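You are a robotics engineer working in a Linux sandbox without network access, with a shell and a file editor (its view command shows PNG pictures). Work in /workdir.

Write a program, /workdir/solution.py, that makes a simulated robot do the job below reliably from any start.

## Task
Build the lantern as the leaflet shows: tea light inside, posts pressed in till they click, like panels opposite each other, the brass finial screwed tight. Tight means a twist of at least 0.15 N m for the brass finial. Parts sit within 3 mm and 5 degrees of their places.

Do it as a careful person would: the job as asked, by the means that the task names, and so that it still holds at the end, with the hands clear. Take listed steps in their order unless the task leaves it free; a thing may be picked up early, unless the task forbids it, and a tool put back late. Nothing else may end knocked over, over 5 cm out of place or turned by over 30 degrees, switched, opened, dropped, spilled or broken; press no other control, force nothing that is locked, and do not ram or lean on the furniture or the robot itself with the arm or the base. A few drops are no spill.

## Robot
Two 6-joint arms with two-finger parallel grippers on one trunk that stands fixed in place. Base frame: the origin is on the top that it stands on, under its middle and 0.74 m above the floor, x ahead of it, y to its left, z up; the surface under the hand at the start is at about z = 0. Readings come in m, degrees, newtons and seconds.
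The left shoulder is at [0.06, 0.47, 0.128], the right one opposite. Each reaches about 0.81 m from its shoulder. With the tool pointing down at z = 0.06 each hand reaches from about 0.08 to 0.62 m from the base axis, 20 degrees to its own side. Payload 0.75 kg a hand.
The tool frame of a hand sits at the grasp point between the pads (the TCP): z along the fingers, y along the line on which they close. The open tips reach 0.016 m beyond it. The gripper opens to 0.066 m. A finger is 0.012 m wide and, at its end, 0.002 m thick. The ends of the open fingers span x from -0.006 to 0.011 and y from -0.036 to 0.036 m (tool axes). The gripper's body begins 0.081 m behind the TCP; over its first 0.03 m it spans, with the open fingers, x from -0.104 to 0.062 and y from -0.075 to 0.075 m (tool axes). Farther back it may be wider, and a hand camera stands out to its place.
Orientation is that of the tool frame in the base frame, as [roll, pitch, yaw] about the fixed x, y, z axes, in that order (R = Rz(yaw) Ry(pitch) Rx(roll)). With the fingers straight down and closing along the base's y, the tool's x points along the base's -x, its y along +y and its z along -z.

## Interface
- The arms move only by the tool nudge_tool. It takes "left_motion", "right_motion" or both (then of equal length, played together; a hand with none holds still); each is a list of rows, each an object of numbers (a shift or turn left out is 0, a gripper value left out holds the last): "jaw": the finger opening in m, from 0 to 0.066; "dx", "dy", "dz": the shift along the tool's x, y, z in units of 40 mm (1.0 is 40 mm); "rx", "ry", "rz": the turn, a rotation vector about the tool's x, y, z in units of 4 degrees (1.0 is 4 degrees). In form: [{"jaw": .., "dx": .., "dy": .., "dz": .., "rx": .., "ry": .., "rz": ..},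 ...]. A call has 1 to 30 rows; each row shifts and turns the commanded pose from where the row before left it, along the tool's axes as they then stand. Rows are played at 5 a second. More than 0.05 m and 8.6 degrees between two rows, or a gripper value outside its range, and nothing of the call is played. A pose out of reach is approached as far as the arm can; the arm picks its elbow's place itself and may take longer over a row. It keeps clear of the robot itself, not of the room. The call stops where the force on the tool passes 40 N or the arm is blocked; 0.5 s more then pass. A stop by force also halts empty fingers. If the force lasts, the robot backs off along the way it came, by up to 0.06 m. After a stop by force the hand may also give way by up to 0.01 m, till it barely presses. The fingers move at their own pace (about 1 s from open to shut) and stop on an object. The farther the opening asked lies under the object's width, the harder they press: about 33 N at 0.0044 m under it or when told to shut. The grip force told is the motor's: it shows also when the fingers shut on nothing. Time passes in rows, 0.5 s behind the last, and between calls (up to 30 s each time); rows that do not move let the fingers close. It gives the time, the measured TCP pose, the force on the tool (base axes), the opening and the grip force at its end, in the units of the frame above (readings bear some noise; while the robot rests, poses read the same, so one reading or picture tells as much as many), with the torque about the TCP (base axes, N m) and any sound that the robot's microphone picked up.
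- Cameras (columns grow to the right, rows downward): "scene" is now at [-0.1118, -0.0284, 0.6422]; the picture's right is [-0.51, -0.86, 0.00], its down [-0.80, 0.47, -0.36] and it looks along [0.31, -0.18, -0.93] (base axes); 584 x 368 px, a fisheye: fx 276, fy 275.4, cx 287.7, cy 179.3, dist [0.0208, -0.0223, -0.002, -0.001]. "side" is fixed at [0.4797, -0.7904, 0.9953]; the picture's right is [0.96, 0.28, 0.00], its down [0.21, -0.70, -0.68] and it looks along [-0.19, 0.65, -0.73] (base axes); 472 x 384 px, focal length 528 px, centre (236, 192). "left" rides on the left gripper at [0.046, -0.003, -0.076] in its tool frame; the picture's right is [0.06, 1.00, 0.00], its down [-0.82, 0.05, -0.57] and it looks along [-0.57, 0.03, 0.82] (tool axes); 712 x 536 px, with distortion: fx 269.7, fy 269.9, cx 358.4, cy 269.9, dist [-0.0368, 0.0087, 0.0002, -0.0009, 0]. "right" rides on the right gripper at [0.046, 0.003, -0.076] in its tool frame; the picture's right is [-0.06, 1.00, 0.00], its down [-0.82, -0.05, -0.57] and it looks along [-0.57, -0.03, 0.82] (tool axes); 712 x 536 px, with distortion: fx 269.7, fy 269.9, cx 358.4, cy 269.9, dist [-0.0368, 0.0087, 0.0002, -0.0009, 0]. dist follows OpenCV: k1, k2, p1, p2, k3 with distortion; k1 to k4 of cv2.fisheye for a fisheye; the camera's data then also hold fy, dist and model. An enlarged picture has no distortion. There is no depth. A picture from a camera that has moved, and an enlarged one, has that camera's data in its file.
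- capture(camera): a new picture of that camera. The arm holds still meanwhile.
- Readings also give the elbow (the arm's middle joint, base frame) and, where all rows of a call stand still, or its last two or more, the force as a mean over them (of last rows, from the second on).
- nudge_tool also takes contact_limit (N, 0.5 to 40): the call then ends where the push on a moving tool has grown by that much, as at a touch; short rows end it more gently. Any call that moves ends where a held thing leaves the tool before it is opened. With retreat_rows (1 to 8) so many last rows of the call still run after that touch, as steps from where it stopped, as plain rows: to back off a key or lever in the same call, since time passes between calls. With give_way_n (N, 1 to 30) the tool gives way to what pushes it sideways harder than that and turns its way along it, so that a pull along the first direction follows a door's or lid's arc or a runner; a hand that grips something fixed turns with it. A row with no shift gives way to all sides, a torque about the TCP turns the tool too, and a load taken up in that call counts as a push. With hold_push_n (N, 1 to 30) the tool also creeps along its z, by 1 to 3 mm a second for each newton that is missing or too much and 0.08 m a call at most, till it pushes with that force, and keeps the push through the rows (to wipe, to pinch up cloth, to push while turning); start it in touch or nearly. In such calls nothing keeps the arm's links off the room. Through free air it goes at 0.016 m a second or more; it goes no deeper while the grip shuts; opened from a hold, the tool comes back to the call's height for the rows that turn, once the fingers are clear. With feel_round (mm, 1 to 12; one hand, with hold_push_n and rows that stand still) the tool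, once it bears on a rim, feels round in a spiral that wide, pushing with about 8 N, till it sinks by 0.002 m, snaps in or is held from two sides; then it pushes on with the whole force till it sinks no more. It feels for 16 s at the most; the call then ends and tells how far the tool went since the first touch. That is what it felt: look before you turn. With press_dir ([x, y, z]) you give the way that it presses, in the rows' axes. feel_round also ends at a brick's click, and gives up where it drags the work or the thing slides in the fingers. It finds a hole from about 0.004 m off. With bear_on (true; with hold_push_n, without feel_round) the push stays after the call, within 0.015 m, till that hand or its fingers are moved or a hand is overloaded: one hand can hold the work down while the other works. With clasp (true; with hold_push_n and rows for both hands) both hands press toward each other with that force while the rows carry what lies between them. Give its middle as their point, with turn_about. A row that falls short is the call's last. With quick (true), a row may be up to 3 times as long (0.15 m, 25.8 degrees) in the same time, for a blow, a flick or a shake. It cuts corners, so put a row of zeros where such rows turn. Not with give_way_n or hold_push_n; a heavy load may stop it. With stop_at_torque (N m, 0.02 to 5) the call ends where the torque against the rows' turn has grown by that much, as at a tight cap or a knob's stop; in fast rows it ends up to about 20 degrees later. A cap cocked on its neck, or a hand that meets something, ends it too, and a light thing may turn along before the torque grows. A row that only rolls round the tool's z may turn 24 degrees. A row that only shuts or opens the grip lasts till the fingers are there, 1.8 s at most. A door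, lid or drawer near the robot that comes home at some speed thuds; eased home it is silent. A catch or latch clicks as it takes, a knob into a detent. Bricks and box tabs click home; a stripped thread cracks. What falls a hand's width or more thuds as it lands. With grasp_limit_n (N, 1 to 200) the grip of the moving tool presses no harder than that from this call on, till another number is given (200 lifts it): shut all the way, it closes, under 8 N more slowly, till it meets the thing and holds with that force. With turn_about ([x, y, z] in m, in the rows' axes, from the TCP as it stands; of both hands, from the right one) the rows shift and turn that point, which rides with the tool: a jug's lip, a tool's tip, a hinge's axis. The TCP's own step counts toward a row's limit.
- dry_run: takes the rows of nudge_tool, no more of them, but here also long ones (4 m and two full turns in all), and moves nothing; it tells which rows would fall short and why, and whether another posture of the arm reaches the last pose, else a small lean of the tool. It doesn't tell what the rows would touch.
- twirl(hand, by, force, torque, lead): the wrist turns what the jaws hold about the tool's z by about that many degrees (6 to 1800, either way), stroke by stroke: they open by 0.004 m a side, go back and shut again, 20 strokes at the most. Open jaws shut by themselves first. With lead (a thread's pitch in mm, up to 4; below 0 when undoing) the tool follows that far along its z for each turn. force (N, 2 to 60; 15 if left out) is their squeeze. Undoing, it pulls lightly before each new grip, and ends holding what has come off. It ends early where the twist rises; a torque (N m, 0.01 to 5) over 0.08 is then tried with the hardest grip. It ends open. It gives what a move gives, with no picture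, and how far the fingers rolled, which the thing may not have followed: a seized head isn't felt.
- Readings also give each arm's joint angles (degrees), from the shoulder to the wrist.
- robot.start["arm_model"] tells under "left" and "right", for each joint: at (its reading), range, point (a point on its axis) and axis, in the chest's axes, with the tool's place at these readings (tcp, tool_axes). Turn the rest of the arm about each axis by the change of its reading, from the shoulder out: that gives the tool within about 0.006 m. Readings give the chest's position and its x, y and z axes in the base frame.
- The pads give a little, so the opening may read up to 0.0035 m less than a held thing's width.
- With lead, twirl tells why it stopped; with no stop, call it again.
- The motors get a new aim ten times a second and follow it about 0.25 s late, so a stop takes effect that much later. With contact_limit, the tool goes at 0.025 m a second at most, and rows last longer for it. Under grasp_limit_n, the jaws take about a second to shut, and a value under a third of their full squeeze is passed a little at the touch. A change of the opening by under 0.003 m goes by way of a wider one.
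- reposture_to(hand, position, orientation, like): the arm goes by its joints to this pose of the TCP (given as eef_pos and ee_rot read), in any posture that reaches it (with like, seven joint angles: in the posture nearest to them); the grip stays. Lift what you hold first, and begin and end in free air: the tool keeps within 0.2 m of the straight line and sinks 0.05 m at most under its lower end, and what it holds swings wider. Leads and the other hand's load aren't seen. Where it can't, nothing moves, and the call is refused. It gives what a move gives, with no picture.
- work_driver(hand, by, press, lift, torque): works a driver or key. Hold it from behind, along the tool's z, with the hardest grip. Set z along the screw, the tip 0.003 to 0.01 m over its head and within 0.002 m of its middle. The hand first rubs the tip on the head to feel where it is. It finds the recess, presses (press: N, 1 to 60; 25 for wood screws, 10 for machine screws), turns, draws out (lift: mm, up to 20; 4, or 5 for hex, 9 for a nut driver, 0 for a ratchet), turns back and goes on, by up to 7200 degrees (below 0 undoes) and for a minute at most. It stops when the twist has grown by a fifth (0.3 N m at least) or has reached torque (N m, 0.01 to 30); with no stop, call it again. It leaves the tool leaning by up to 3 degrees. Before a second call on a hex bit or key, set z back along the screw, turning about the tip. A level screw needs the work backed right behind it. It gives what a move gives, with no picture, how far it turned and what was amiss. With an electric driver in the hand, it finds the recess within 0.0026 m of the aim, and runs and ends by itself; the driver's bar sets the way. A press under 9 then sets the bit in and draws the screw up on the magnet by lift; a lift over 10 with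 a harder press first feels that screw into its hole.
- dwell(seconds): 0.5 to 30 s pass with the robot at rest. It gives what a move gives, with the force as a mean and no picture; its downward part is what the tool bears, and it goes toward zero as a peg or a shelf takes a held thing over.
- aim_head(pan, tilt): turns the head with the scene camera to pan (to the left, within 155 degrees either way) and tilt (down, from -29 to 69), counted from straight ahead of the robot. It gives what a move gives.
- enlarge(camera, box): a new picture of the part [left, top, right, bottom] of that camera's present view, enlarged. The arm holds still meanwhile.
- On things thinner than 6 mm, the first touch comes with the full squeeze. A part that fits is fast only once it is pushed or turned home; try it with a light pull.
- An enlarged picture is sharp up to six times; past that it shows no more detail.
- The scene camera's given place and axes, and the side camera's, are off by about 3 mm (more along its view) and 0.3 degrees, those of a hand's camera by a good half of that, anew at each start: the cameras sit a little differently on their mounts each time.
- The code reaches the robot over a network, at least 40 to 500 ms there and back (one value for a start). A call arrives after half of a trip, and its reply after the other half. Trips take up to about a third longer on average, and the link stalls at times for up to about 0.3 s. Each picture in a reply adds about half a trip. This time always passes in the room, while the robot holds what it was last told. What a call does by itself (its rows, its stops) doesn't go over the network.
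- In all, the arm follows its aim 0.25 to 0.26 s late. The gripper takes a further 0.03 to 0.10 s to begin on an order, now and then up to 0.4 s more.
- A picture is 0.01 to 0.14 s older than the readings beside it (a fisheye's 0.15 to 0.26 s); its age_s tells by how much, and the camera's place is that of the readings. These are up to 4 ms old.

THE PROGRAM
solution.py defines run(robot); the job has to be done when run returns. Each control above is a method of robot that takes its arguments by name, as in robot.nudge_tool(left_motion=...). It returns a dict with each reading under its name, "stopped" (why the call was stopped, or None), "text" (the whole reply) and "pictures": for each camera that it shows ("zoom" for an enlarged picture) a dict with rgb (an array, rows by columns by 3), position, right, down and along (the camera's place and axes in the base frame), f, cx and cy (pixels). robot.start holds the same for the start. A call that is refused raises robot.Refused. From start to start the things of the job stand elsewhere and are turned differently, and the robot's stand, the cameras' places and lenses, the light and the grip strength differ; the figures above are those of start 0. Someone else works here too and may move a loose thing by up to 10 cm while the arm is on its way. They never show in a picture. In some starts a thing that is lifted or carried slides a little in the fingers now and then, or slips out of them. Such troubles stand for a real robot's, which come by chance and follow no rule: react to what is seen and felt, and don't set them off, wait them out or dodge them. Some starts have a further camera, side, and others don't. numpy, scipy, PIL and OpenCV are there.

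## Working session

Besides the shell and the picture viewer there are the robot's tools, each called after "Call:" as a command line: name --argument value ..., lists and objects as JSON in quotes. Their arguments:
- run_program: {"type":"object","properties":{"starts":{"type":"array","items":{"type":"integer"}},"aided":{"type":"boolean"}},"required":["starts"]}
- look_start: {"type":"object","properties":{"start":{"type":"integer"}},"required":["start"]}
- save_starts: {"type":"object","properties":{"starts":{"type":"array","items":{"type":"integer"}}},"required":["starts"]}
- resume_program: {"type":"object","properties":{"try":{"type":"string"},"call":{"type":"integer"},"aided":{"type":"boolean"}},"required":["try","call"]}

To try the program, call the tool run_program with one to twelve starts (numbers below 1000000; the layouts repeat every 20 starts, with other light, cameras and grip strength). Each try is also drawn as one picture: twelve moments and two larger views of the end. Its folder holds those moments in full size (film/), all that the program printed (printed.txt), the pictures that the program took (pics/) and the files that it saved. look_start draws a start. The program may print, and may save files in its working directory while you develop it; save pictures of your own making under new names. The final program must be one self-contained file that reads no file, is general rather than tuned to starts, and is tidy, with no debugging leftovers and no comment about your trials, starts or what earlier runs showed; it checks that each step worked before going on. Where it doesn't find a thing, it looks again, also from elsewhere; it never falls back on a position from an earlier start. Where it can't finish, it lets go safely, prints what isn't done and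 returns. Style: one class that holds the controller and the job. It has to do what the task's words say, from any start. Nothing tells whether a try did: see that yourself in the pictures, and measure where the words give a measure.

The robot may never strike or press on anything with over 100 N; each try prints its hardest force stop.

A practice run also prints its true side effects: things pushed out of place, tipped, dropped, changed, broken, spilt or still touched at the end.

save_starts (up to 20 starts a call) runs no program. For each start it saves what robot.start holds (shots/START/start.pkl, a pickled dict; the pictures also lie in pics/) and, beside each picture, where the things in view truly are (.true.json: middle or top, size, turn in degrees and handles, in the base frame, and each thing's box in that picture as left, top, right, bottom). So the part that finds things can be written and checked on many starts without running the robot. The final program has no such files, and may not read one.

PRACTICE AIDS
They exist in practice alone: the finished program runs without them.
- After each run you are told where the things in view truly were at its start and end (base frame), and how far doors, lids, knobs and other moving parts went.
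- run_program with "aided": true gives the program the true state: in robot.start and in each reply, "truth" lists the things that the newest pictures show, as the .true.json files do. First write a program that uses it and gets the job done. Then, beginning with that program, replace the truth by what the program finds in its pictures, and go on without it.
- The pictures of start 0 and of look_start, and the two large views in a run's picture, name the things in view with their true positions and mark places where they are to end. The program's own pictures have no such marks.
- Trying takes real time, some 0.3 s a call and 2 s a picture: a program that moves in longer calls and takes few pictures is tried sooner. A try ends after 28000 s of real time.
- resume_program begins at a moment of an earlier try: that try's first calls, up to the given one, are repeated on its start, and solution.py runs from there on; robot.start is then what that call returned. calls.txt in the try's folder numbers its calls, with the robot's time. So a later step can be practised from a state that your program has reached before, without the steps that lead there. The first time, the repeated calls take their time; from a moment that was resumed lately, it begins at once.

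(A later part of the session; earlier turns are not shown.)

```bash
cd /workdir; cat src/f_job.py
```

```text
    # ------------------------------------------------------------------------ taking and setting down

    def holding(self, hand):
        width = self.parts[self.arms[hand].held].shape.width
        return max(width - 0.004, 0.0006) < self.readings[hand + "_width"] < width + 0.004

    def take(self, plan):
        hand, name = plan.hand, plan.name
        part, arm, self.plan_in_hand = self.parts[name], self.arms[hand], plan
        self.note('PLAN', name, hand, mm(part.pose @ plan.grip), round(plan.strain, 1))
        self.make_room(hand)
        self.travel(hand, part.pose @ plan.grip @ pose(UP * -BACK), self.opening_for(name))
        self.confirm(name, hand)
        plan.start, tool = part.pose, part.pose @ plan.grip
        if lean_of(part.pose) < 4:
            tool = pose(carry(tool, PAD), (0, 0, yaw_of(part.pose))) @ pose(-carry(plan.grip, PAD)) @ plan.grip
        self.glide(hand, tool @ pose(UP * -0.012))
        self.approach(hand, tool, tool[:3, 2] * -0.008, slack=1.5 * MM)
        self.set_jaw(hand, 0)
        arm.held, part.hold = name, pose(carry(inverse(self.tool(hand)), tool[:3, 3]) * [1, 0, 1]) @ inverse(plan.grip)
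        self.note('gripped', gmm(tool, self.tool(hand)), self.readings[hand + "_width"])
        if not self.holding(hand):
            raise Mishap(f"the fingers missed the {name}")
        self.glide(hand, raised(self.tool(hand), part.shape.lift), 0.006)

    def confirm(self, name, hand):
        """Measures a part again from close by, and finds it anew if it is gone."""
        part, tool = self.parts[name], self.tool(hand)
        known, middle = part.pose, carry(part.pose, part.shape.corners.mean(0))
        views = [self.look(hand, middle, 420)]
        spread = doubt((1, 1, 0.3), (1, 1, 1.5)) if part.shape.lift > 0.03 else doubt((3, 3, 0.5), (1, 1, 5))
        seen = self.measure(name, part.pose, spread, views)
        if not seen.there:
            views.append(self.look("scene", middle, 110))
            seen = self.measure(name, part.pose, spread, views)
        part.pose = seen.pose
        if not seen.there:
            self.find(name)
            part.pose = min(turned(part.pose, part.shape.turns), key=lambda frame: np.linalg.norm(gap(known, frame)[3:]))
        shift = gap(known, part.pose)
        if np.linalg.norm(shift[:3]) > 0.005 or np.linalg.norm(shift[3:] * [1, 1, 0.4]) > 7 * DEG:
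            self.plan_in_hand = None
            raise Mishap(f"the {name} has moved")
        if not seen.there:
            self.make_room(hand)
            self.travel(hand, tool, self.opening_for(name))

    def move_base(self, frame):
        """Notes where the base is, with all that is fitted to it."""
        for part in self.parts.values():
            if part.seat is not None:
                part.pose = frame @ part.seat

    def measure_hold(self, hand, views):
        """Measures how the held part sits in the fingers, in which it may have slid."""
        name, tool = self.arms[hand].held, self.tool(hand)
        part = self.parts[name]
        guess = tool @ part.hold
        pivot = carry(tool, PAD) - guess[:3, 3]
        seen = self.measure(name, guess, doubt((2, 1, 2), (1.5, 3, 1.5), tool, pivot), views)
        if seen.match < 0.3:
            wider = [self.measure(name, guess, doubt((size, 1, size), (1.5, 1.6 * size, 2), tool, pivot), views) for size in (4, 8)]
            seen = max([seen] + wider, key=lambda each: each.match + 0.015 * (each is seen))
        part.pose, part.hold = seen.pose, inverse(tool) @ seen.pose

    def measure_lantern(self, views):
        """Measures where the seats are: by the base, or by the roof once that is on."""
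        name = "base" if self.parts["roof"].seat is None else "roof"
        part = self.parts[name]
        for size in (1.5, 4):
            seen = self.measure(name, part.pose, doubt((size, size, 0.3 if name == "roof" else 0.1), (0.07, 0.07, size)), views)
            if seen.there:
                self.move_base(seen.pose @ inverse(part.seat))
                return True
        return False

    def inspect(self, hand):
        """Measures the held part and its seat in the same pictures."""
        if not self.holding(hand):
            raise Mishap(f"the {self.arms[hand].held} has slipped")
        foot = (self.tool(hand) @ self.parts[self.arms[hand].held].hold)[:3, 3]
        views = [self.look(hand, foot, 440), self.look("scene", foot * [0.5, 0.5, 1] + UP * 0.02, 110)]
        self.measure_hold(hand, views)
        self.measure_lantern(views)

    def seat(self):
        """Where the part whose turn it is belongs."""
        return self.parts["base"].pose @ self.steps[0][1]

    def height(self, hand, goal):
        return (self.tool(hand) @ self.parts[self.arms[hand].held].hold - goal)[2, 3]

    def lower(self, hand, goal, start, end, pace):
        """Takes the held part straight from one height over a pose to another, and tells how far it stays above that."""
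        grip = inverse(self.parts[self.arms[hand].held].hold)
        heights = np.linspace(start, end, int(abs(end - start) / pace) + 2)
        self.follow(hand, [self.posture_for(hand, raised(goal, height) @ grip) for height in heights], gain=0)
        return self.height(hand, goal) - end

    def let_go(self, hand):
        name = self.arms[hand].held
        self.parts[name].pose = self.tool(hand) @ self.parts[name].hold
        self.bear_down(hand)
        self.set_jaw(hand, self.opening_for(name))
        self.draw_back(hand)

    def draw_back(self, hand):
        self.arms[hand].held = None
        tool, skin, solids = self.tool(hand), self.hand_skin(self.readings[hand + "_width"]), self.obstacles(hand)
        back = AWAY
        for farther in (0.035, 0.05):
            end = tool @ pose(UP * -farther)
            joints = self.posture_for(hand, end)
            if not reachable(joints) or self.clearance(hand, joints, end, skin, solids) < 0.001:
                break
            back = farther
        self.glide(hand, tool @ pose(UP * -back), 0.008)

    def set_down(self, plan):
        """Puts the held part on a free place, and finds how it has come to rest."""
        hand, goal, part = plan.hand, plan.goal, self.parts[plan.name]
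        self.travel(hand, raised(goal, part.shape.lift) @ inverse(part.hold))
        self.measure_hold(hand, [self.look(hand, goal[:3, 3], 440), self.look("scene", goal[:3, 3], 110)])
        self.approach(hand, raised(goal, part.shape.lift - 0.01) @ inverse(part.hold), UP * 0.006, part.hold[:3, 3])
        self.lower(hand, goal, part.shape.lift - 0.012, -0.001, 0.003)
        self.let_go(hand)
        self.plan_in_hand = None
        views = [self.look(hand, goal[:3, 3], 480), self.look("scene", goal[:3, 3], 110)]
        seen = self.measure(plan.name, goal, doubt((2, 2, 1), (1, 1, 3)), views)
        if seen.there and lean_of(goal) < 4:
            part.pose = seen.pose
        else:
            self.find(plan.name, views)

    def shift(self, name):
        """Sets out to move a part to where it is easier to go on, if there is such a place."""
        plan = self.plan_detour(name, self.parts[name].pose, self.fixtures() + self.part_solids([name]))
        if plan:
            plan.detour = True
            self.take(plan)
        return plan is not None

    # ------------------------------------------------------------------------ fitting

    def tap_in(self, hand, turn):
        """Takes the held part down past each rim, from a little higher again and again till it finds the way."""
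        part = self.parts[self.arms[hand].held]
        self.travel(hand, raised(self.seat() @ turn, part.shape.rims[0] + HOVER) @ inverse(part.hold))
        self.inspect(hand)
        for rim in part.shape.rims:
            for attempt in range(12):
                if attempt % 3 == 2:
                    self.lower(hand, self.seat() @ turn, rim, rim + 0.005, 0.004)
                    self.inspect(hand)
                stray = min(attempt // 2, 5) * 0.25 * MM * np.array([np.cos(2.4 * attempt), np.sin(2.4 * attempt), 0])
                aim = pose(stray) @ self.seat() @ turn
                self.approach(hand, raised(aim, rim) @ inverse(part.hold), UP * 0.006, part.hold[:3, 3], 0.3, 1.0 * MM)
                aimed = gmm(self.seat() @ turn, self.tool(hand) @ part.hold)
                if np.linalg.norm((self.tool(hand) @ part.hold - aim)[:2, 3]) > 0.003:
                    continue
                short = self.lower(hand, aim, rim + 0.0005, rim - 0.004, 0.0016)
                self.note('TRY', part.kind, rim, aimed, gmm(self.seat() @ turn, self.tool(hand) @ part.hold), self.readings[hand + "_wrist_force"], 'IN' if short < 0.002 else 'blocked')
                if short < 0.002:
                    break
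            else:
                raise Mishap(f"the {part.kind} doesn't go in")
        if part.kind != "finial":
            self.lower(hand, self.seat() @ turn, rim - 0.004, -0.001, 0.004)
            self.note('down', gmm(self.seat() @ turn, self.tool(hand) @ part.hold), self.readings[hand + "_wrist_force"])

    def leanings(self, hand, tool_for, leans):
        """The diagonals toward which the held part can lean over its seat, each with its lean, the best first."""
        name = self.arms[hand].held
        skin, solids = self.hand_skin(self.readings[hand + "_width"]), self.fixtures() + self.part_solids([name])
        options = [(self.strain(hand, tool_for(way, lean), 0.004, 0.022, skin, solids) - lean, way, lean)
                   for way in np.c_[CORNERS, np.zeros(4)] for lean in leans]
        return [option[1:] for option in sorted(options, key=lambda option: option[0]) if option[0] < np.inf]

    def tip_on(self, hand, turn):
        """Leans the held step so far that the stud, bearing on the top of its hole, brings the hole's bottom
        right over the square stem; then takes it down and levels it."""
        step = self.parts[self.arms[hand].held]
        stud, stem = np.array(step.shape.rims) / MM

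        def tool_for(way, lean, offset=0, height=stud):
            foot = np.r_[way[:2] * offset, height] * MM
            return self.seat() @ pose(foot, np.cross(UP, way) * lean) @ turn @ inverse(step.hold)

        def move(way, *stations):
            self.follow(hand, [self.posture_for(hand, tool_for(way, *station)) for station in stations], gain=0)
            foot = (inverse(self.seat()) @ self.tool(hand) @ step.hold)[:3, 3] / MM
            self.note('  move', np.round(np.hstack(stations[-1]), 1), '->', np.round(way[:2] * foot[:2], 1), round(foot[2], 1), self.readings[hand + "_wrist_force"])
            return way[:2] * foot[:2], foot[2]

        for way, lean in self.leanings(hand, tool_for, (6.5, 5))[:4]:
            self.travel(hand, tool_for(way, lean, 0, stud + 10))
            self.inspect(hand)
            for stray in np.array([(-0.3, -0.3), (0.7, -0.9), (-0.9, 0.7), (-1.2, -1.2)]):
                self.approach(hand, tool_for(way, lean, stray, stud + 0.5), UP * 0.006, step.hold[:3, 3], 0.3, 1.0 * MM)
                offset, height = move(way, *[(lean, stray, stud - depth) for depth in (0, 1.5, 3, 4.5)])
                if height < stud - 2.5:
                    break
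            else:
                move(way, (lean, 0, stud + 4), (lean, 0, stud + 10))
                continue
            for push in (1.6, 2.6, 0.8, 3.4):
                move(way, *[(lean, push * share, stem + rise) for share, rise in ((0.3, 5), (0.7, 3.5), (1, 2.5), (1, 2))])
                offset, height = move(way, *[(lean, push, stem - depth) for depth in (0, 1.5, 3, 4.5, 5)])
                if height < stem - 2.3:
                    offset = np.clip(offset - 0.4, -1.5, 1.5)
                    move(way, *[(lean * share, offset, stem - 6 + 2 * share) for share in (0.7, 0.4, 0.15, 0)])
                    move(way, *[(0, offset, height) for height in np.linspace(stem - 7, -1, int(stem / 3))])
                    return
            move(way, *[(lean, 0, height) for height in np.linspace(stem + 2, stud + 10, 7)])
        raise Mishap(f"the {step.kind} doesn't go on")

    def slip_in(self, hand, turn):
        """Leans the held part so that one corner of its foot dips into the socket, draws that corner into the
        socket's own and stands the part up.  A post is then pressed till it clicks."""
        part = self.parts[self.arms[hand].held]
        (rim,), (foot, socket, span) = part.shape.rims, part.shape.foot

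        def tool_for(way, lean, inset=3, height=-3):
            corner = np.r_[way[:2] * (socket - inset), height] * MM + UP * rim
            return self.seat() @ pose(corner, np.cross(UP, way) * lean) @ pose(way * -foot * MM) @ turn @ inverse(part.hold)

        def move(way, *stations):
            self.follow(hand, [self.posture_for(hand, tool_for(way, *station)) for station in stations], gain=0)
            corner = (carry(inverse(self.seat()) @ self.tool(hand) @ part.hold @ inverse(turn), way * foot * MM) - UP * rim) / MM
            self.note('  move', np.round(np.hstack(stations[-1]), 1), '->', np.round(socket - way[:2] * corner[:2], 1), round(corner[2], 1), self.readings[hand + "_wrist_force"])
            return socket - way[:2] * corner[:2], corner[2]

        def dive(way, lean, sink):
            """Where the corner is once it has gone down the socket's corner; None if it hasn't."""
            dip, aim = span * np.tan(lean * DEG), np.full(2, -1.5)
            self.approach(hand, tool_for(way, lean, 3, 1), UP * 0.006, part.hold[:3, 3], 0.2, 1.5 * MM)
            inset, height = move(way, *[(lean, 3, height) for height in np.linspace(0, -dip - 2, 4)])
            for _ in range(4):
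                if -dip - 2.2 < height < -0.3 * dip:
                    inset, height = move(way, *[(lean, 3 + (aim - 3) * share, -dip - sink) for share in (0.3, 0.7, 1, 1)])
                if -dip - 2.2 < height < -0.3 * dip:
                    inset, height = move(way, *[(lean, aim, -dip - depth) for depth in (2, 3.5, 5, 6)])
                aim = aim - np.clip(inset + 1.2, 0.5, 2.5)
            if height <= -dip - 2.2:
                return np.clip(inset, -1, 1.5)
            move(way, (lean, 2, 0), (lean, 3, 4), (lean, 3, 9))
            return None

        for way, lean in self.leanings(hand, tool_for, part.shape.leans)[:3]:
            self.travel(hand, tool_for(way, lean, 3, 9))
            for sink in (0.5, 1.5):
                self.inspect(hand)
                inset = dive(way, lean, sink)
                if inset is not None:
                    clicks = self.clicks
                    move(way, *[(lean * share, inset - 0.6 * share, -8 + 3 * share) for share in (0.8, 0.6, 0.4, 0.2, 0.05, 0)])
                    move(way, (0, inset, -9.5), (0, inset, -10.5))
                    if part.kind == "post":
                        self.press_post(hand, clicks)
                    return
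        raise Mishap(f"the {part.kind} doesn't go into its socket")

    def press_post(self, hand, clicks):
        for force in (4, 7, 10, 14, 18, 24):
            if self.clicks > clicks or self.height(hand, self.seat()) < -0.005:
                break
            self.bear_down(hand, (force - 1.5, force), 1, self.parts[self.arms[hand].held].hold[:3, 3])
            self.note('pressed', force, round(self.height(hand, self.seat()) / MM, 1), self.readings[hand + "_wrist_force"])

    def press_corner(self, corner, depth):
        """Presses briefly on the roof over a post with the shut fingers, aiming so far below its plate.

        The shoulder alone makes the stroke, so that the fingers don't push sideways.
        """
        roof, skin, solids = self.parts["roof"], self.hand_skin(0), self.fixtures() + self.part_solids()
        options = [(self.strain(hand, roof.pose @ grip, 0.01, 0.02, skin, solids) + tilt / 10 + 0.5 * self.parked(hand), hand, grip)
                   for hand in HANDS for tilt in (0, 10, 25) for yaw in range(0, 360, 90)
                   for grip in [grasp(yaw, tilt, np.r_[np.multiply(corner, 45), 18.1 + 0.1 * tilt] * MM)]]
        strain, hand, grip = min(options, key=lambda option: option[0])
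        self.note('PRESS', corner, hand, mm(roof.pose @ grip), round(strain, 1), self.clicks)
        if strain == np.inf:
            return
        self.make_room(hand)
        self.travel(hand, raised(roof.pose @ grip, 0.014))
        self.measure_lantern([self.look(hand, roof.pose[:3, 3], 560)])
        arm, tool = self.arms[hand], raised(roof.pose @ grip, 0.0036)
        self.approach(hand, tool, UP * 0.006, slack=2 * MM)
        lever = np.linalg.norm((tool[:3, 3] - carry(self.stand, arm.shoulder))[:2])
        sinks = [*np.linspace(0.002, 0.005 + depth, int(depth / 0.0025) + 3), 0.005 + depth, 0.002, -0.006, -0.012]
        self.follow(hand, [arm.planned + np.eye(6)[1] * sink / lever for sink in sinks], gain=0)
        self.note(' tapped', depth, self.clicks)

    def click_posts(self):
        """Presses on each corner of the roof, till every post that the later steps loosened has clicked home again."""
        self.make_room()
        for hand in HANDS:
            self.set_jaw(hand, 0)
        for lap, depth in enumerate((0.007, 0.007, 0.010, 0.010, 0.014, 0.014)):
            for corner in CORNERS:
                if lap == 0 or self.clicks < len(CORNERS):
                    self.press_corner(corner, depth)

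    def regrip(self, hand, axis, height):
        """Lets go of the finial, winds the wrist back, and takes it again with the wrist's axis on the stud's."""
        arm = self.arms[hand]
        for attempt in range(4):
            self.bear_down(hand)
            self.set_jaw(hand, 0.05)
            arm.held = None
            tool = moved(self.tool(hand), np.r_[0, 0, 0, np.cross(self.tool(hand)[:3, 2], axis)])
            tool[2, 3] = self.seat()[2, 3] + 0.030
            self.glide(hand, tool, 0.004)
            if self.stroke_left(hand) < 2 * STROKE - 10:
                self.roll(hand, -STROKE - arm.planned[5] / DEG, 23)
            tool = self.tool_at(hand, arm.planned)
            self.measure_lantern([self.look(hand, self.seat()[:3, 3], 560)])
            tool[:3, 3] = carry(self.seat(), UP * (height + attempt * 0.7 * MM))
            self.approach(hand, tool, UP * 0.005, np.zeros(3), slack=1.0 * MM)
            self.bear_down(hand)
            self.note('ready', gmm(tool, self.tool(hand)))
            if self.tool(hand)[2, 3] > self.seat()[2, 3] + 0.019:
                self.set_jaw(hand, 0)
                arm.held = "finial"
                self.note('grip', gmm(tool, self.tool(hand)), self.readings[hand + "_width"])
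                if self.holding(hand) and self.readings[hand + "_width"] < 0.025:
                    return
        raise Mishap("the finial is not where it was")

    def screw_on(self, plan, angle, **options):
        """Turns the finial on, and gives the twist that the wrist reads then; None if something stopped it."""
        arm = self.arms[plan.hand]
        start = arm.planned[5]
        stopped = self.roll(plan.hand, angle, 8, **options)
        plan.turned += max((arm.planned[5] - start) / DEG, 2)
        self.note('turn', int(plan.turned), gmm(self.seat(), self.tool(plan.hand))[:3], self.readings[plan.hand + "_width"], self.readings[plan.hand + "_wrist_force"], self.readings[plan.hand + "_wrist_torque"], self.tr() if angle != 10 else '')
        return None if stopped else self.readings[plan.hand + "_wrist_torque"][2]

    def run_down(self, plan):
        """Turns fast while the finial can't have met its seat yet, and tells whether that took the whole stroke."""
        while plan.turned < FREE_RUN and self.stroke_left(plan.hand) > 3:
            self.bear_down(plan.hand, (4,))
            twist = self.screw_on(plan, min(self.stroke_left(plan.hand), 100), stop_at_torque=0.2)
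            if twist is None:
                return False
            self.idle_twists.append(twist)
        return self.stroke_left(plan.hand) <= 3

    def tighten(self, plan):
        """Turns on by small steps till the twist is well over what is asked, but not far once the fingers may slip."""
        hand, idle, twists, loaded = plan.hand, np.median(self.idle_twists or [TIGHT]), [0], 0
        while self.twist < 1.5 * TIGHT and loaded < 5 and self.stroke_left(hand) > 0 and self.holding(hand):
            if len(twists) % 8 == 1 and not loaded:
                self.bear_down(hand, (4,))
            twist = self.screw_on(plan, 10 if twists[-1] < 0.03 and self.twist < 0.1 else 4)
            twists.append(0 if twist is None else twist - idle)
            self.twist = max(self.twist, np.mean(twists[-2:]))
            loaded += loaded > 0 or np.mean(twists[-2:]) > 0.1
        self.setbacks["slips"] += loaded == 5
        self.note('TIGHTEN', round(idle, 3), np.round(twists, 2), round(self.twist, 3), self.tr())

    def stroke_left(self, hand):
        return STROKE - self.arms[hand].planned[5] / DEG

    def screw(self, plan):
        """Screws the finial down stroke by stroke and tightens it."""
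        tool = plan.goal @ plan.grip
        if plan.turned is not None:
            self.make_room(plan.hand)
            self.travel(plan.hand, raised(tool, 0.015), 0.05)
        plan.turned, self.twist = plan.turned or 0, 0
        while self.twist < 1.25 * TIGHT and self.setbacks["slips"] < 3 and plan.turned < 2 * FREE_RUN:
            self.regrip(plan.hand, tool[:3, 2], np.interp(plan.turned, (0, FREE_RUN), (0.025, 0.022)))
            if not self.run_down(plan):
                self.tighten(plan)
        plan.screwed = True

    # ------------------------------------------------------------------------ the job

    def fetch(self):
        """Takes a part for the next step; if none can be had as things lie, moves it or a neighbour instead."""
        self.keep_track()
        names = [name for name, part in self.parts.items() if part.kind == self.steps[0][0] and part.seat is None]
        plan = None
        for name in names:
            plan = self.plan_fitting(name, self.parts[name].pose, plan.strain if plan else np.inf) or plan
        if plan:
            plan.turn = inverse(self.seat()) @ plan.goal
            self.take(plan)
            return
        others = [name for name in LOOSE if self.parts[name].seat is None and name not in names]
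        others.sort(key=lambda name: min(np.linalg.norm(self.parts[name].pose[:2, 3] - frame[:2, 3])
                                         for frame in (self.parts[names[0]].pose, self.seat())))
        self.setbacks["shifts"] += 1
        if self.setbacks["shifts"] > 8 or not any(self.shift(name) for name in names + others[:2]):
            raise Unfinished(f"the {self.steps[0][0]} can't be gripped")

    def spot_over_seat(self, name, hand):
        """Looks for a part in the next seat or caught above it, if need be from elsewhere too; None if it isn't there."""
        part = self.parts[name]
        part.pose, middle = self.seat(), carry(self.seat(), part.shape.corners.mean(0))
        views = [self.look(hand, middle, 520), self.look("scene", middle, 110)]
        for again in (False, True):
            views += self.peer(middle) if again else []
            self.measure_lantern(views)
            fits = [self.measure(name, raised(self.seat(), height), doubt((1.5, 1.5, 2), (1.5, 1.5, 3)), views)
                    for height in (0, 0.005, part.shape.rims[-1])]
            seen = max(fits, key=lambda each: each.there + each.match + 0.08 * (each is fits[0]))
            self.note('SEATED', name, gmm(self.seat(), seen.pose), seen.there)
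            if seen.there and (again or in_place(seen.pose, self.seat())):
                return seen.pose
        return None

    def settle(self, plan):
        """Looks what became of a part that has left the fingers; if it sits in its seat, that step is done."""
        name, (kind, seat) = plan.name, self.steps[0]
        part, base = self.parts[name], self.parts["base"]
        last, frame = part.pose, None if plan.detour else self.spot_over_seat(name, plan.hand)
        part.pose = last if frame is None else frame
        done = frame is not None and in_place(frame, self.seat()) and (kind != "finial" or plan.screwed)
        if done or frame is None or plan.turned is None:
            self.plan_in_hand = None
        if frame is None:
            self.find(name)
        elif done:
            self.steps.pop(0)
            part.seat, part.pose = seat, base.pose @ seat
            if kind == "post":
                base.shape = joined(base.shape, self.parts.pop(name).shape, seat)
            self.check(str(len(self.steps)))
        return done

    def fit_next(self):
        if not self.steps:
            return
        if self.plan_in_hand is None:
            self.fetch()
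        plan, kind = self.plan_in_hand, self.steps[0][0]
        if plan.detour:
            self.set_down(plan)
            return
        if plan.turned is None:
            way = self.slip_in if kind in ("tea light", "post") else self.tip_on if "step" in kind else self.tap_in
            way(plan.hand, plan.turn)
        if kind == "finial":
            self.screw(plan)
        if self.arms[plan.hand].held:
            self.let_go(plan.hand)
        if not self.settle(plan):
            raise Mishap(f"the {kind} doesn't sit in its place")

    def recover(self):
        """After a mishap: lifts the part that is still held, or looks for the one that has left the fingers."""
        plan = self.plan_in_hand
        if plan is None:
            return
        hand, part = plan.hand, self.parts[plan.name]
        self.setbacks[plan.option] += 1
        if self.arms[hand].held is None and plan.turned is None:
            self.plan_in_hand = None
        elif self.arms[hand].held and self.holding(hand) and plan.turned is None:
            over = np.linalg.norm((self.tool(hand) @ part.hold - self.seat())[:2, 3]) < 0.02
            self.glide(hand, raised(self.tool(hand), max(0.005, over * (part.shape.rims[0] + HOVER - self.height(hand, self.seat())))), 0.005)
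            if self.setbacks[plan.option] >= 2:
                plan.goal, plan.detour = plan.start, True
        else:
            if self.arms[hand].held:
                self.let_go(hand)
            self.settle(plan)

    def clear_the_way(self, name):
        """Moves a part that would be hard to get at beside the built lantern, while that is still easy."""
        frame = self.parts[name].pose
        if self.plan_in_hand is None and np.hypot(*frame[:2, 3]) < 0.2 and name != self.steps[0][0]:
            if not self.plan_fitting(name, frame, 2.8):
                self.shift(name)
        if self.plan_in_hand:
            self.set_down(self.plan_in_hand)

    def persist(self, action, *arguments):
        """Does something, and again after each mishap."""
        troubled = False
        while True:
            try:
                if troubled:
                    self.recover()
                return action(*arguments)
            except Mishap as mishap:
                self.note('MISHAP', mishap)
                troubled = True
                self.setbacks["mishaps"] += 1
                if self.setbacks["mishaps"] > 16:
                    raise Unfinished(str(mishap)) from mishap

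    def build(self):
        try:
            self.persist(self.survey)
            for name in LOOSE:
                self.persist(self.clear_the_way, name)
            while self.steps:
                self.persist(self.fit_next)
            self.persist(self.click_posts)
            if self.clicks < len(CORNERS):
                print("Not done: a post is not clicked home.")
            if self.twist < TIGHT:
                print("Not done: the finial is not tight.")
        except (Unfinished, Mishap, self.robot.Refused) as trouble:
            print(f"Stopped: {trouble}. Not done: {', '.join(kind for kind, _ in self.steps) or 'pressing the posts home'}.")
        self.finish()

    def finish(self):
        """Puts back what is still held and takes both hands clear."""
        plan = self.plan_in_hand
        for hand in HANDS:
            try:
                if self.arms[hand].held and self.holding(hand) and plan.turned is None:
                    plan.goal = plan.start
                    self.set_down(plan)
                elif self.arms[hand].held:
                    self.let_go(hand)
                self.park(hand)
            except (Unfinished, Mishap, self.robot.Refused) as trouble:
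                print(f"The {hand} hand is not parked: {trouble}.")
```

```bash
cd /workdir; sed -n 1,110p src/c_arm.py; cat dev/devtail.py dev/main.py dev/build.sh
```

```text
# ---------------------------------------------------------------------------- the controller

JOINT_AXES = np.eye(3)[[2, 1, 1, 2, 1, 2]]
JOINT_RANGE = np.array([[-170, -88, 9, -110, 10, -168], [170, 78, 160, 110, 122, 168]]) * DEG
FRICTION = np.array([0.34, 0.39, 0.33, 0.12, 0.12, 0.26]) * DEG
STIFFNESS = np.array([70, 200, 220, 25, 75, 12])
LEVERS = np.array([0.55, 0.55, 0.4, 0.25, 0.25, 0.2])
ELBOW = (-0.06, 0, 0.295)
WIDEST = 0.066
BACK = 0.045
AWAY = 0.02
HOVER = 0.01
STROKE = 150
FREE_RUN = 2050
TIGHT = 0.15


def grasp(yaw, tilt, at=(0, 0, 0)):
    """The tool's pose with its pads at a point and its fingers leaning from straight down toward a bearing."""
    result = pose(turn=(0, 0, yaw)) @ pose(turn=(0, 180 - tilt, 0))
    result[:3, 3] = at - result[:3, :3] @ PAD
    return result


def reachable(joints):
    return ((joints > JOINT_RANGE[0]) & (joints < JOINT_RANGE[1])).all()


def in_place(frame, seat):
    miss = gap(seat, frame)
    return np.linalg.norm(miss[:3]) < 0.004 and np.linalg.norm(miss[3:5]) < 5 * DEG


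def new_part(kind, frame=None):
    """A part of the kit: its pose if known, its pose in the tool's frame while held, and in the base's once fitted."""
    return SimpleNamespace(kind=kind, shape=SHAPES[kind], pose=frame, hold=None, seat=None)


class Unfinished(Exception):
    """The job can't go on."""


class Mishap(Exception):
    """A step went wrong, and is worth another try."""


class Lantern:
    def __init__(self, robot):
        self.robot = robot
        self.readings = dict(robot.start)
        self.plain = dict(robot.start["pictures"])
        self.stand = np.eye(4)
        self.scene = None
        self.mat_colours = {}
        self.parts = {}
        self.steps = list(STEPS)
        self.clicks = 0
        self.idle_twists = []
        self.twist = 0
        self.plan_in_hand = None
        self.setbacks = Counter()
        self.arms = {hand: self.describe_arm(hand) for hand in HANDS}

    def ask(self, control, **arguments):
        reply = getattr(self.robot, control)(**arguments)
        self.readings.update(reply)
        heard = str(reply.get("heard", ""))
        self.clicks = int(np.clip(self.clicks + heard.count("snap") - heard.count("pop"), 0, len(CORNERS)))
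        return reply

    # ------------------------------------------------------------------------ the arms' model

    def describe_arm(self, hand):
        model = self.robot.start["arm_model"][hand]
        points = np.array([model["point"][joint] for joint in (1, 3, 5)] + [model["tcp"]])
        upper, fore, tool = np.linalg.norm(np.diff(points, axis=0), axis=1)
        errors = np.tile([0.8 * MM] * 3 + [0.1 * DEG] * 3, (8, 1))
        errors[0], errors[7] = [5 * MM] * 3 + [0.6 * DEG] * 3, [1.7 * MM] * 3 + [0.2 * DEG] * 3
        errors[6] *= 0.1
        errors[1:7, 3:] += JOINT_AXES * DEG
        read = self.read_pose(hand)
        return SimpleNamespace(shoulder=points[0] + self.readings["chest position"], lengths=(upper, fore, tool),
                               mount=inverse(read) @ lens_pose(self.plain[hand]), aim=read, planned=None,
                               sag=np.zeros(6), way=np.zeros(6),
                               error_sizes=errors.ravel(), errors=np.zeros((8, 6)), sightings=[], held=None)

    def read_pose(self, hand):
        turn = Rotation.from_euler("xyz", self.readings[hand + "_ee_rot"], degrees=True).as_rotvec(degrees=True)
        return pose(self.readings[hand + "_eef_pos"], turn)

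    def links(self, hand, joints):
        """The frames of the arm's foot, its six joints and the tool, as the motors reckon them."""
        upper, fore, tool = self.arms[hand].lengths
        frames = [pose(self.arms[hand].shoulder)]
        for angle, axis, length in zip(joints, JOINT_AXES, (0, 0, upper, fore, 0, 0)):
            frames.append(frames[-1] @ pose(UP * length, axis * angle / DEG))
        return frames + [frames[-1] @ pose(UP * tool)]

    def joints(self, hand, read):
        upper, fore, tool = self.arms[hand].lengths
        x, y, z = read[:3, 3] - tool * read[:3, 2] - self.arms[hand].shoulder
        waist = np.arctan2(y, x)
        elbow = np.arccos(np.clip((x * x + y * y + z * z - upper ** 2 - fore ** 2) / (2 * upper * fore), -1, 1))
        shoulder = np.arctan2(np.hypot(x, y), z) - np.arctan2(fore * np.sin(elbow), upper + fore * np.cos(elbow))
        wrist = (pose(turn=(0, -(shoulder + elbow) / DEG, 0)) @ pose(turn=(0, 0, -waist / DEG)) @ read)[:3, :3]
        return np.array([waist, shoulder, elbow, np.arctan2(wrist[1, 2], wrist[0, 2]),
                         np.arccos(np.clip(wrist[2, 2], -1, 1)), np.arctan2(wrist[2, 1], -wrist[2, 0])])



import pickle, time, os
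class Dev(Lantern):
    log=[]; count=0; t0=time.time()
    def ask(self,control,**kw):
        try: r=super().ask(control,**kw)
        finally: Dev.count+=1
        Dev.log.append(dict(n=Dev.count,name=control,kw=kw,r={k:v for k,v in r.items() if k!='pictures'},aim={h:a.aim.copy() for h,a in self.arms.items()}))
        if r.get('stopped'): self.note('STOP',control,r['stopped'])
        if r.get('heard'): self.note('HEARD',r['heard'])
        return r
    def note(self,*a): print(f"[{Dev.count} {self.readings['clock']:.0f}s]",*a,file=open('notes.txt','a'))
    def check(self,tag):
        pickle.dump({k:v for k,v in self.__dict__.items() if k not in('robot','note')},open(f'ck_{tag}.pkl','wb')); self.note('checkpoint',tag)
    def restore(self,path):
        self.__dict__.update(pickle.load(open(path,'rb'))); self.readings.update(self.robot.start)
    def measure(self,name,guess,spread,views):
        r=super().measure(name,guess,spread,views)
        self.note('fit',name,mm(r.pose),'d',gmm(guess,r.pose),round(float(r.match),2),round(float(r.share),2),r.points,'' if r.there else '**')
        if not self.quiet: sheet([draw(v,[(self.parts[name].shape,r.pose)],crop=400) for v in views],len(views),f'fit_{Dev.count:03d}_{name.replace(" ","")}.png')
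        return r
    quiet=False
    def search(self,name,views):
        self.quiet=True; note=self.note; self.note=lambda *a: None
        try: r=super().search(name,views)
        finally: self.quiet=False; del self.note
        self.note('SEARCH',name,len(views),*((mm(r.pose),round(float(r.match),2),round(float(r.share),2),r.points,r.there) if r else ()))
        if r: sheet([draw(v,[(self.parts[name].shape,r.pose)],crop=300) for v in views[-4:]],4,f'search_{Dev.count:03d}_{name.replace(" ","")}.png')
        return r
    def keep_track(self):
        self.quiet=True
        try: super().keep_track()
        finally: self.quiet=False
    def tr(self,names=('brass finial','lantern roof','lantern base')):
        if 'truth' not in self.readings: return ''
        r=self.ask('capture',camera='scene'); T={t['name']:t for t in r['truth']}
        return [(np.round(np.array(T[n]['centre'])*1000).astype(int).tolist(),int(T[n].get('yaw'))) for n in names if n in T]
    def dump(self): pickle.dump(Dev.log,open('log.pkl','wb')); print('real',round(time.time()-Dev.t0))
def run(robot):
    x=Dev(robot)
    try: main(x)
    except Exception:
        import traceback; x.note('CRASH',traceback.format_exc()); print('CRASH')
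    finally: x.dump()
def resumed(robot,path):
    x=Dev.__new__(Dev); x.robot=robot; x.restore(path); return x
def main(x):
    x.build(); x.note('END',x.clicks,len(x.steps),dict(x.setbacks),x.tr())
    if not x.steps:
        for depth in (0.007,0.011):
            for corner in CORNERS: x.press_corner(corner,depth)
        x.note('AFTER',x.clicks)
        if x.clicks<4: x.click_posts()
        x.finish(); x.note('END2',x.clicks)
#!/bin/sh
cd /workdir; cat src/*.py dev/dv.py dev/truth.py dev/devtail.py "$@" > solution.py; python3 -m py_compile solution.py
```

```bash
cd /workdir; cat src/e_plan.py src/d_look.py
```

```text
    # ------------------------------------------------------------------------ planning grips

    def opening_for(self, name):
        return min(self.parts[name].shape.width + 0.016, WIDEST)

    def grips(self, name, frame):
        """The tool's poses in the frame of a part that has this pose, in groups of like ones, the best group first."""
        form = self.parts[name].shape
        if lean_of(frame) > LYING:
            height = form.grips[0][1] * MM
            waist = carry(frame, UP * np.clip(height, 0.010, 0.05))
            waist[2] = max(waist[2], floor_at(waist) + 0.0125)
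            bearing = np.arctan2(frame[1, 2], frame[0, 2]) / DEG
            return [[inverse(frame) @ grasp(bearing + flip, tilt, waist)]
                    for flip, tilt in ((180, 52), (0, -42), (180, 40), (0, 0), (180, 0), (0, 25), (180, 25), (0, -25), (180, -25))]
        groups = []
        for tilt, height in form.grips:
            tips = 0.007 * np.cos(tilt * DEG) + max(0.007 * np.sin(tilt * DEG), -0.005 * np.sin(tilt * DEG))
            groups.append([grasp(yaw, tilt, UP * (height * MM + tips)) for yaw in np.arange(form.turns) * 360 / form.turns])
        return groups

    def strain(self, hand, tool, back, lift, skin, solids, limit=np.inf):
        """How awkward it is to have the tool here, to draw it back and to raise it; endless if over the limit."""
        joints = self.joints(hand, inverse(self.stand) @ tool)
        if not reachable(joints):
            return np.inf
        poses = [tool] + [tool @ pose(UP * -share * back) for share in (0.2, 0.55, 1)]
        poses += [raised(tool, height) for height in np.linspace(0, lift, int(lift / 0.03) + 2)[1:]]
        error = inverse(self.warp(hand, self.links(hand, joints)[:7]))
        postures = np.array([self.joints(hand, error @ each) for each in poses])
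        _, _, elbow, roll, pitch, twist = postures.T / DEG
        effort = ((max(0, 45 - elbow.min()) / 25) ** 2 + (abs(roll).max() / 70) ** 2
                  + (max(0, 35 - pitch.min()) / 15) ** 2 + (abs(twist).max() / 170) ** 4)
        if effort > limit or not reachable(postures):
            return np.inf
        room = []
        for joints, each in zip(postures, poses):
            room.append(self.clearance(hand, joints, each, skin, solids))
            if room[-1] < 0:
                return np.inf
        effort += 2 * max(0, 1 - min(room[1:]) / 0.008)
        return effort if effort < limit else np.inf

    def easiest(self, hand, name, tools, back, lift, solids, limit=np.inf):
        """The least strain of these poses of the tool at a part, and which of them has it."""
        skin, best = self.hand_skin(self.opening_for(name)), None
        for index, tool in enumerate(tools):
            strain = self.strain(hand, tool, back, lift, skin, solids, best[0] if best else limit)
            best = best if strain == np.inf else (strain, index)
        return best

    def plan(self, name, start, goals, rise, solids, groups=None, limit=np.inf):
        """The hand and grip that suit both taking a part at one pose and setting it down at one of some others."""
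        best, form = None, self.parts[name].shape
        for rank, grips in enumerate(groups or self.grips(name, start)):
            if distances(carry(grips[0], PALM_SKIN), form.solids).min() < 0.005:
                continue
            for hand in HANDS:
                option = (name, hand, rank)
                extra = 0.15 * rank + self.setbacks[option]
                spare = (best.strain if best else limit) - extra
                take = self.easiest(hand, name, [start @ grip for grip in grips], BACK, form.lift, solids, spare)
                put = take and self.easiest(hand, name, [goal @ grips[take[1]] for goal in goals], AWAY, rise, solids,
                                            spare - take[0])
                if put:
                    best = SimpleNamespace(name=name, hand=hand, grip=grips[take[1]], start=start, goal=goals[put[1]],
                                           strain=take[0] + put[0] + extra, option=option, detour=False, turned=None, screwed=False)
        return best

    def site(self, name):
        """The solids that will stand about when a part's turn comes, and the pose of its seat."""
        kinds = [kind for kind, _ in self.steps]
        turn, base = kinds.index(self.parts[name].kind), self.parts["base"].pose
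        gone = [other for other, part in self.parts.items() if part.kind in kinds[:turn] and part.seat is None]
        built = [solid for kind, seat in self.steps[:turn] for solid in placed(SHAPES[kind].solids, base @ seat)]
        return self.fixtures() + self.part_solids([name, *gone]) + built, base @ self.steps[turn][1]

    def plan_fitting(self, name, start, limit=np.inf):
        """A plan that ends with the part in its seat."""
        part, (solids, seat) = self.parts[name], self.site(name)
        rise = part.shape.rims[0] + HOVER
        if lean_of(start) > LYING and part.kind != "post":
            return None
        if part.kind != "finial":
            return self.plan(name, start, turned(seat, part.shape.turns), rise, solids, limit=limit)
        # The wrist screws it on, so it is held along its axis; that leans a little if the arm is too short otherwise.
        for lean, most in ((0, 3), (1.5, 3), (3, 4), (4.5, limit)):
            axes = [unit(np.cross(seat[:3, 3] - carry(self.stand, arm.shoulder), UP)) for arm in self.arms.values()]
            goals = [goal for axis in axes for goal in turned(moved(seat, np.r_[0, 0, 0, axis * lean * DEG]), 6)]
            plan = self.plan(name, start, goals, rise, solids, self.grips(name, start)[:1], most)
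            if plan:
                return plan
        return None

    def free_spots(self, name, solids):
        """Level places with room around them that both arms reach, the best first."""
        spots = np.array([(x, y, 0) for x in np.arange(-0.2, 0.17, 0.02) for y in np.arange(-0.26, 0.27, 0.02)])
        spots[:, 2] = floor_at(spots)
        size = np.linalg.norm(self.parts[name].shape.corners - self.parts[name].shape.middle, axis=1).max()
        low, high = [distances(spots + UP * height, solids[2:]).min(1) for height in (0.008, 0.1)]
        reach = np.max([np.linalg.norm(spots - carry(self.stand, arm.shoulder), axis=1) for arm in self.arms.values()], 0)
        level = abs(distances(spots, [BOARD_SIDES])[:, 0]) > size + 0.004
        merit = np.minimum(low - size, 0.04) + np.minimum(high, 0.1) - 0.4 * np.maximum(reach, 0.55)
        merit[~level | (low < size + 0.012)] = -np.inf
        chosen = []
        while len(chosen) < 6 and merit.max() > -np.inf:
            chosen.append(spots[merit.argmax()])
            merit[np.linalg.norm(spots - chosen[-1], axis=1) < 0.06] = -np.inf
        return chosen

    def plan_detour(self, name, start, solids, again=True):
        """A plan that sets the part down somewhere from where it is easier to go on: upright, if it lies."""
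        part, lean = self.parts[name], lean_of(start)
        leans = [0] if lean < LYING else [lean] if part.kind == "post" else [max(0, lean - 94), *[lean] * again]
        spots = self.free_spots(name, solids + self.site(name)[0][2:])
        for lean, spot in [(lean, spot) for lean in leans for spot in spots]:
            goals = [resting(part.shape, spot, yaw, lean) for yaw in range(0, 360, 30)]
            for _ in range(1 if lean < LYING else 6):
                plan = self.plan(name, start, goals, HOVER, solids)
                if not plan:
                    break
                after = plan.goal if lean > LYING else resting(part.shape, spot, yaw_of(plan.goal), 0)
                if self.plan_fitting(name, after, 4) or (lean > LYING and again and self.plan_detour(name, after, solids, False)):
                    return plan
                goals = [goal for goal in goals if abs(gap(goal, plan.goal)).max() > 0.6]
        return None

    # ------------------------------------------------------------------------ looking

    def look(self, camera, target, span):
        """An enlarged picture, so many pixels of the plain one wide, around a place."""
        plain = self.plain[camera]
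        height, width = plain["rgb"].shape[:2]
        lens = self.scene if camera == "scene" else self.tool(camera) @ self.arms[camera].mount
        half = np.array([span, span if camera == "scene" else span * height / width]) / 2
        middle = np.clip(raw_pixels(plain, carry(inverse(lens), [target]))[0], half, np.array([width, height]) - half)
        box = [int(round(edge)) for edge in np.r_[middle - half, middle + half]]
        picture = self.ask("enlarge", camera=camera, box=box)["pictures"]["zoom"]
        view = SimpleNamespace(rgb=picture["rgb"], f=picture["f"], centre=np.array([picture["cx"], picture["cy"]]) - 0.5,
                               lens=lens, located=False)
        if camera != "scene":
            read = lens_pose(picture)
            view.lens = self.warp(camera, self.lens_frames(camera, read)) @ read
            sure = len(self.arms[camera].sightings) >= 3
            found = locate(view, 0 if sure else 3)
            if found and (not sure or (abs(gap(view.lens, found.lens)) < [4 * MM] * 3 + [DEG] * 3).all()):
                self.calibrate(camera, read, found.lens, found.covariance)
                self.mat_colours.setdefault(camera, found.colour)
                view.lens, view.located = found.lens, True
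        view.tones = edge_image(view)
        view.colours = colour_masks(view, self.mat_colours.get(camera, self.mat_colours.get("scene", 0)))
        view.robot = [solid for hand in HANDS for solid in self.arm_solids(hand, hand != camera)]
        return view

    def screen(self, name, views):
        """Notes in each picture what may hide a part."""
        others = self.fixtures() + self.part_solids([name])
        for view in views:
            view.screens = others + view.robot
        return views

    def measure(self, name, guess, spread, views):
        """Fits a part to pictures, and judges by its edges and its colour whether it is really there."""
        form = self.parts[name].shape
        seen = fit(form, guess, spread, self.screen(name, views))
        loose = form.colour and self.parts[name].seat is None
        seen.share = share_of(form.colour, carry(seen.pose, form.body), views) if loose else 1
        telling = form.colour in ("copper", "brass") and seen.share > 0.75
        seen.there = seen.match > (0.17 if telling else 0.24 if seen.share > 0.4 else 0.37) and seen.points > 30
        return seen

    def find_board(self):
        """Finds the green mat in the scene camera's view, and with its grid the camera's true pose."""
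        for pan, tilt in ((0, 62), (12, 56), (-12, 66)):
            self.ask("aim_head", pan=pan, tilt=tilt)
            self.plain["scene"] = self.ask("capture", camera="scene")["pictures"]["scene"]
            self.scene = read = lens_pose(self.plain["scene"])
            view = self.look("scene", on_plane(read, UP)[0], 280)
            logs = np.log(cv2.GaussianBlur(view.rgb.astype(np.float32), (0, 0), 2) + 8)
            green = (logs[..., 1] - logs[..., 0]) * (logs[..., 1] > np.log(60)) - (logs[..., 1] <= np.log(60))
            green = np.clip(green, *np.percentile(green, (35, 92))).astype(np.float32)
            cells = level_grid(0.5, 0.6, 0.004, MAT)
            pattern = bare_mat(cells[90:185, 65:235], UP * 99).astype(np.float32)
            trials = []
            for yaw in range(-15, 16, 3):
                frame = pose((0.3, 0, 0), (0, 0, yaw))
                flat = sample(green, pixels(view, carry(frame, cells)))
                _, score, _, (column, row) = cv2.minMaxLoc(cv2.matchTemplate(flat, pattern, cv2.TM_CCOEFF))
                trials.append((score, yaw, frame @ pose(((row - 90) * 0.004, (column - 65) * 0.004, 0))))
            view.lens = inverse(max(trials)[2]) @ read
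            found = locate(view, 2)
            if found:
                self.scene, self.mat_colours["scene"] = found.lens, found.colour
                origin = on_plane(read, unit(inverse(self.scene)[:3, 3]), 0.0)[0]
                self.stand = inverse(pose(origin, (0, 0, yaw_of(read @ inverse(self.scene)))))
                if self.measure("base", pose(UP * MAT), doubt((2, 2, 0.1), (0.05, 0.05, 1)), [self.overview()]).there:
                    return
        raise Unfinished("the board is not in sight")

    def overview(self):
        return self.look("scene", np.array([-0.02, 0, 0]), 280)

    def scene_views(self):
        return [self.look("scene", np.array([-0.02, y, 0]), 180) for y in (0.17, -0.17)]

    def peer(self, spot):
        """A picture of a spot from above, by the hand that gets there most easily."""
        solids, skin = self.fixtures() + self.part_solids(), self.hand_skin(WIDEST)
        options = [(self.strain(hand, tool, 0.01, 0.01, skin, solids, 3) + height * 12 + tilt / 50, hand, tool)
                   for hand in HANDS if self.arms[hand].held is None
                   for height in (0.17, 0.25) for tilt in (-15, 0) for yaw in range(-120, 121, 30)
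                   for tool in [grasp(yaw, tilt, spot * [1, 1, 0] + carry(pose(turn=(0, 0, yaw)), (0.02, 0, height)))]]
        strain, hand, tool = min(options, key=lambda option: option[0])
        if strain == np.inf:
            return []
        self.make_room(hand)
        self.travel(hand, tool, WIDEST)
        return [self.look(hand, spot, 480)]

    def floors(self, name):
        """The level solids on which a part may have come to rest and be seen."""
        flat = [other for other in ("base", "roof") if self.parts[name].shape.colour != "black"
                and other in self.parts and self.parts[other].pose is not None]
        return [BOARD, HOLDER, RACK] + [solid for other in flat
                                        for solid in placed(SHAPES[other].solids[:2], self.parts[other].pose)]

    def search(self, name, views):
        """The best fit of a part among the places where the pictures show its colour, or None."""
        form, floors, fits = self.parts[name].shape, self.floors(name), []
        for places in likely_places(form, self.screen(name, views), floors):
            close = sorted(views, key=lambda view: -shown(view, places[0][0] + form.body).sum() * view.f
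                           / np.linalg.norm(view.lens[:3, 3] - places[0][0]))[:3]
            for spot, yaw, lean in places:
                guesses = [resting(form, spot, yaw, lean, 0, floors)]
                rim = carry(guesses[0], form.solids[0].corners)
                heights = floor_at(rim, floors)
                if not lean and np.ptp(heights) > 0:
                    down = np.round(unit((rim - rim.mean(0)).T @ (heights.mean() - heights) * [1, 1, 0]))
                    bearing = np.arctan2(down[1], down[0]) / DEG
                    slope = np.ptp(heights) / np.ptp(rim @ down) / DEG
                    guesses += [resting(form, spot, bearing, slope * share, yaw - bearing, floors) for share in (1, 1.6)]
                tilt = 3 if lean or len(guesses) > 1 else 0.3
                fits += [self.measure(name, guess, doubt((3.5, 3.5, tilt / 2), (tilt, tilt, 8), about=guess[:3, :3] @ form.middle),
                                      close) for guess in guesses]
            best = max(fits, key=lambda seen: seen.there + seen.match * (1 + seen.share))
            if best.there:
                return self.measure(name, best.pose, doubt((1, 1, 0.5), (1, 1, 2)), views)
        return max(fits, key=lambda seen: seen.match * seen.share, default=None)

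    def find(self, name, views=()):
        """Finds a part in these pictures, else in new ones of the scene camera, else from above all over the table."""
        part, views = self.parts[name], list(views)
        last, part.pose = np.zeros(3) if part.pose is None else part.pose[:3, 3], None
        spots = sorted(LOOKOUTS, key=lambda spot: np.linalg.norm(spot - last) * last.any())
        peered = []
        for attempt in range(len(spots) + 4):
            seen = self.search(name, views) if views else None
            spot = carry(seen.pose, part.shape.middle) if seen else None
            fresh = seen and seen.share > 0.3 and all(np.linalg.norm(spot - old) > 0.03 for old in peered)
            if seen and seen.there and not (fresh and (seen.points < 200 or lean_of(seen.pose) > LYING)):
                part.pose = seen.pose
                return
            if fresh:
                peered.append(spot)
                views += self.peer(spot)
            elif attempt == 0:
                self.make_room()
                views += self.scene_views()
            elif spots:
                views += self.peer(spots.pop(0))
        raise Unfinished(f"the {name} is nowhere to be seen")

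    def within_reach(self, hand, tool):
        """The pose, drawn toward the shoulder till the elbow is well bent."""
        inward = unit((carry(self.stand, self.arms[hand].shoulder) - tool[:3, 3]) * [1, 1, 0])
        while self.posture_for(hand, tool)[2] < 30 * DEG:
            tool = pose(inward * 0.005) @ tool
        return tool

    def survey(self):
        """Finds the board, learns the arms' errors over its grid, and finds every part."""
        for hand in HANDS:
            self.follow(hand, list(np.linspace(self.posture(hand), self.joints(hand, self.parking(hand)), 12)[1:]), WIDEST)
        self.parts["base"] = new_part("base", pose(UP * MAT))
        self.parts["base"].seat = np.eye(4)
        self.find_board()
        self.parts.update({f"post {index + 1}": new_part("post", hole) for index, hole in enumerate(POST_HOLES)})
        self.parts.update({f"panel {index + 1}": new_part("tree panel", slot) for index, slot in enumerate(PANEL_SLOTS)})
        views = self.scene_views()
        for hand, side in zip(HANDS, (1, -1)):
            for yaw, tilt, x, y, z in VANTAGES:
                if len(self.arms[hand].sightings) < 3:
                    self.travel(hand, self.within_reach(hand, grasp(yaw * side, tilt, np.array([x, y * side, z]))))
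                    view = self.look(hand, on_plane(self.tool(hand) @ self.arms[hand].mount, np.array([0, -0.25, 1]))[0], 480)
                    views += [view] * view.located
            self.park(hand)
            if len(self.arms[hand].sightings) < 3:
                raise Unfinished(f"the {hand} hand's camera doesn't make out the mat")
        for name, part in self.parts.items():
            seen = self.measure(name, part.pose, doubt((1, 1, 0.2), (0.5, 0.5, 1)), views)
            part.pose = seen.pose if seen.there else None
        for name in LOOSE:
            self.parts[name] = new_part(name)
        for name, part in self.parts.items():
            if part.pose is None:
                self.find(name, views)
        self.sort_panels(views)

    def sort_panels(self, views):
        """Tells the copper panels from the gold ones."""
        def redness(name):
            face = carry(self.parts[name].pose, np.r_[PANEL.body, PANEL.points * [0.92, 0, 0.92] + UP * 0.004])
            return share_of("copper", face, self.screen(name, views)) - share_of("brass", face, views)
        names = sorted([name for name, part in self.parts.items() if part.shape is PANEL], key=redness)
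        for name in names[:2]:
            self.parts[name].kind = "sunburst panel"

    def keep_track(self):
        """Looks whether the loose parts are still where they were, and finds those that aren't."""
        view = self.overview()
        for name in LOOSE:
            part = self.parts[name]
            if part.seat is None:
                seen = self.measure(name, part.pose, doubt((1, 1, 0.3), (0.3, 0.3, 1)), [view])
                if not seen.there and (seen.share < 0.25 or (name == "roof" and seen.points > 100)):
                    self.find(name)
```

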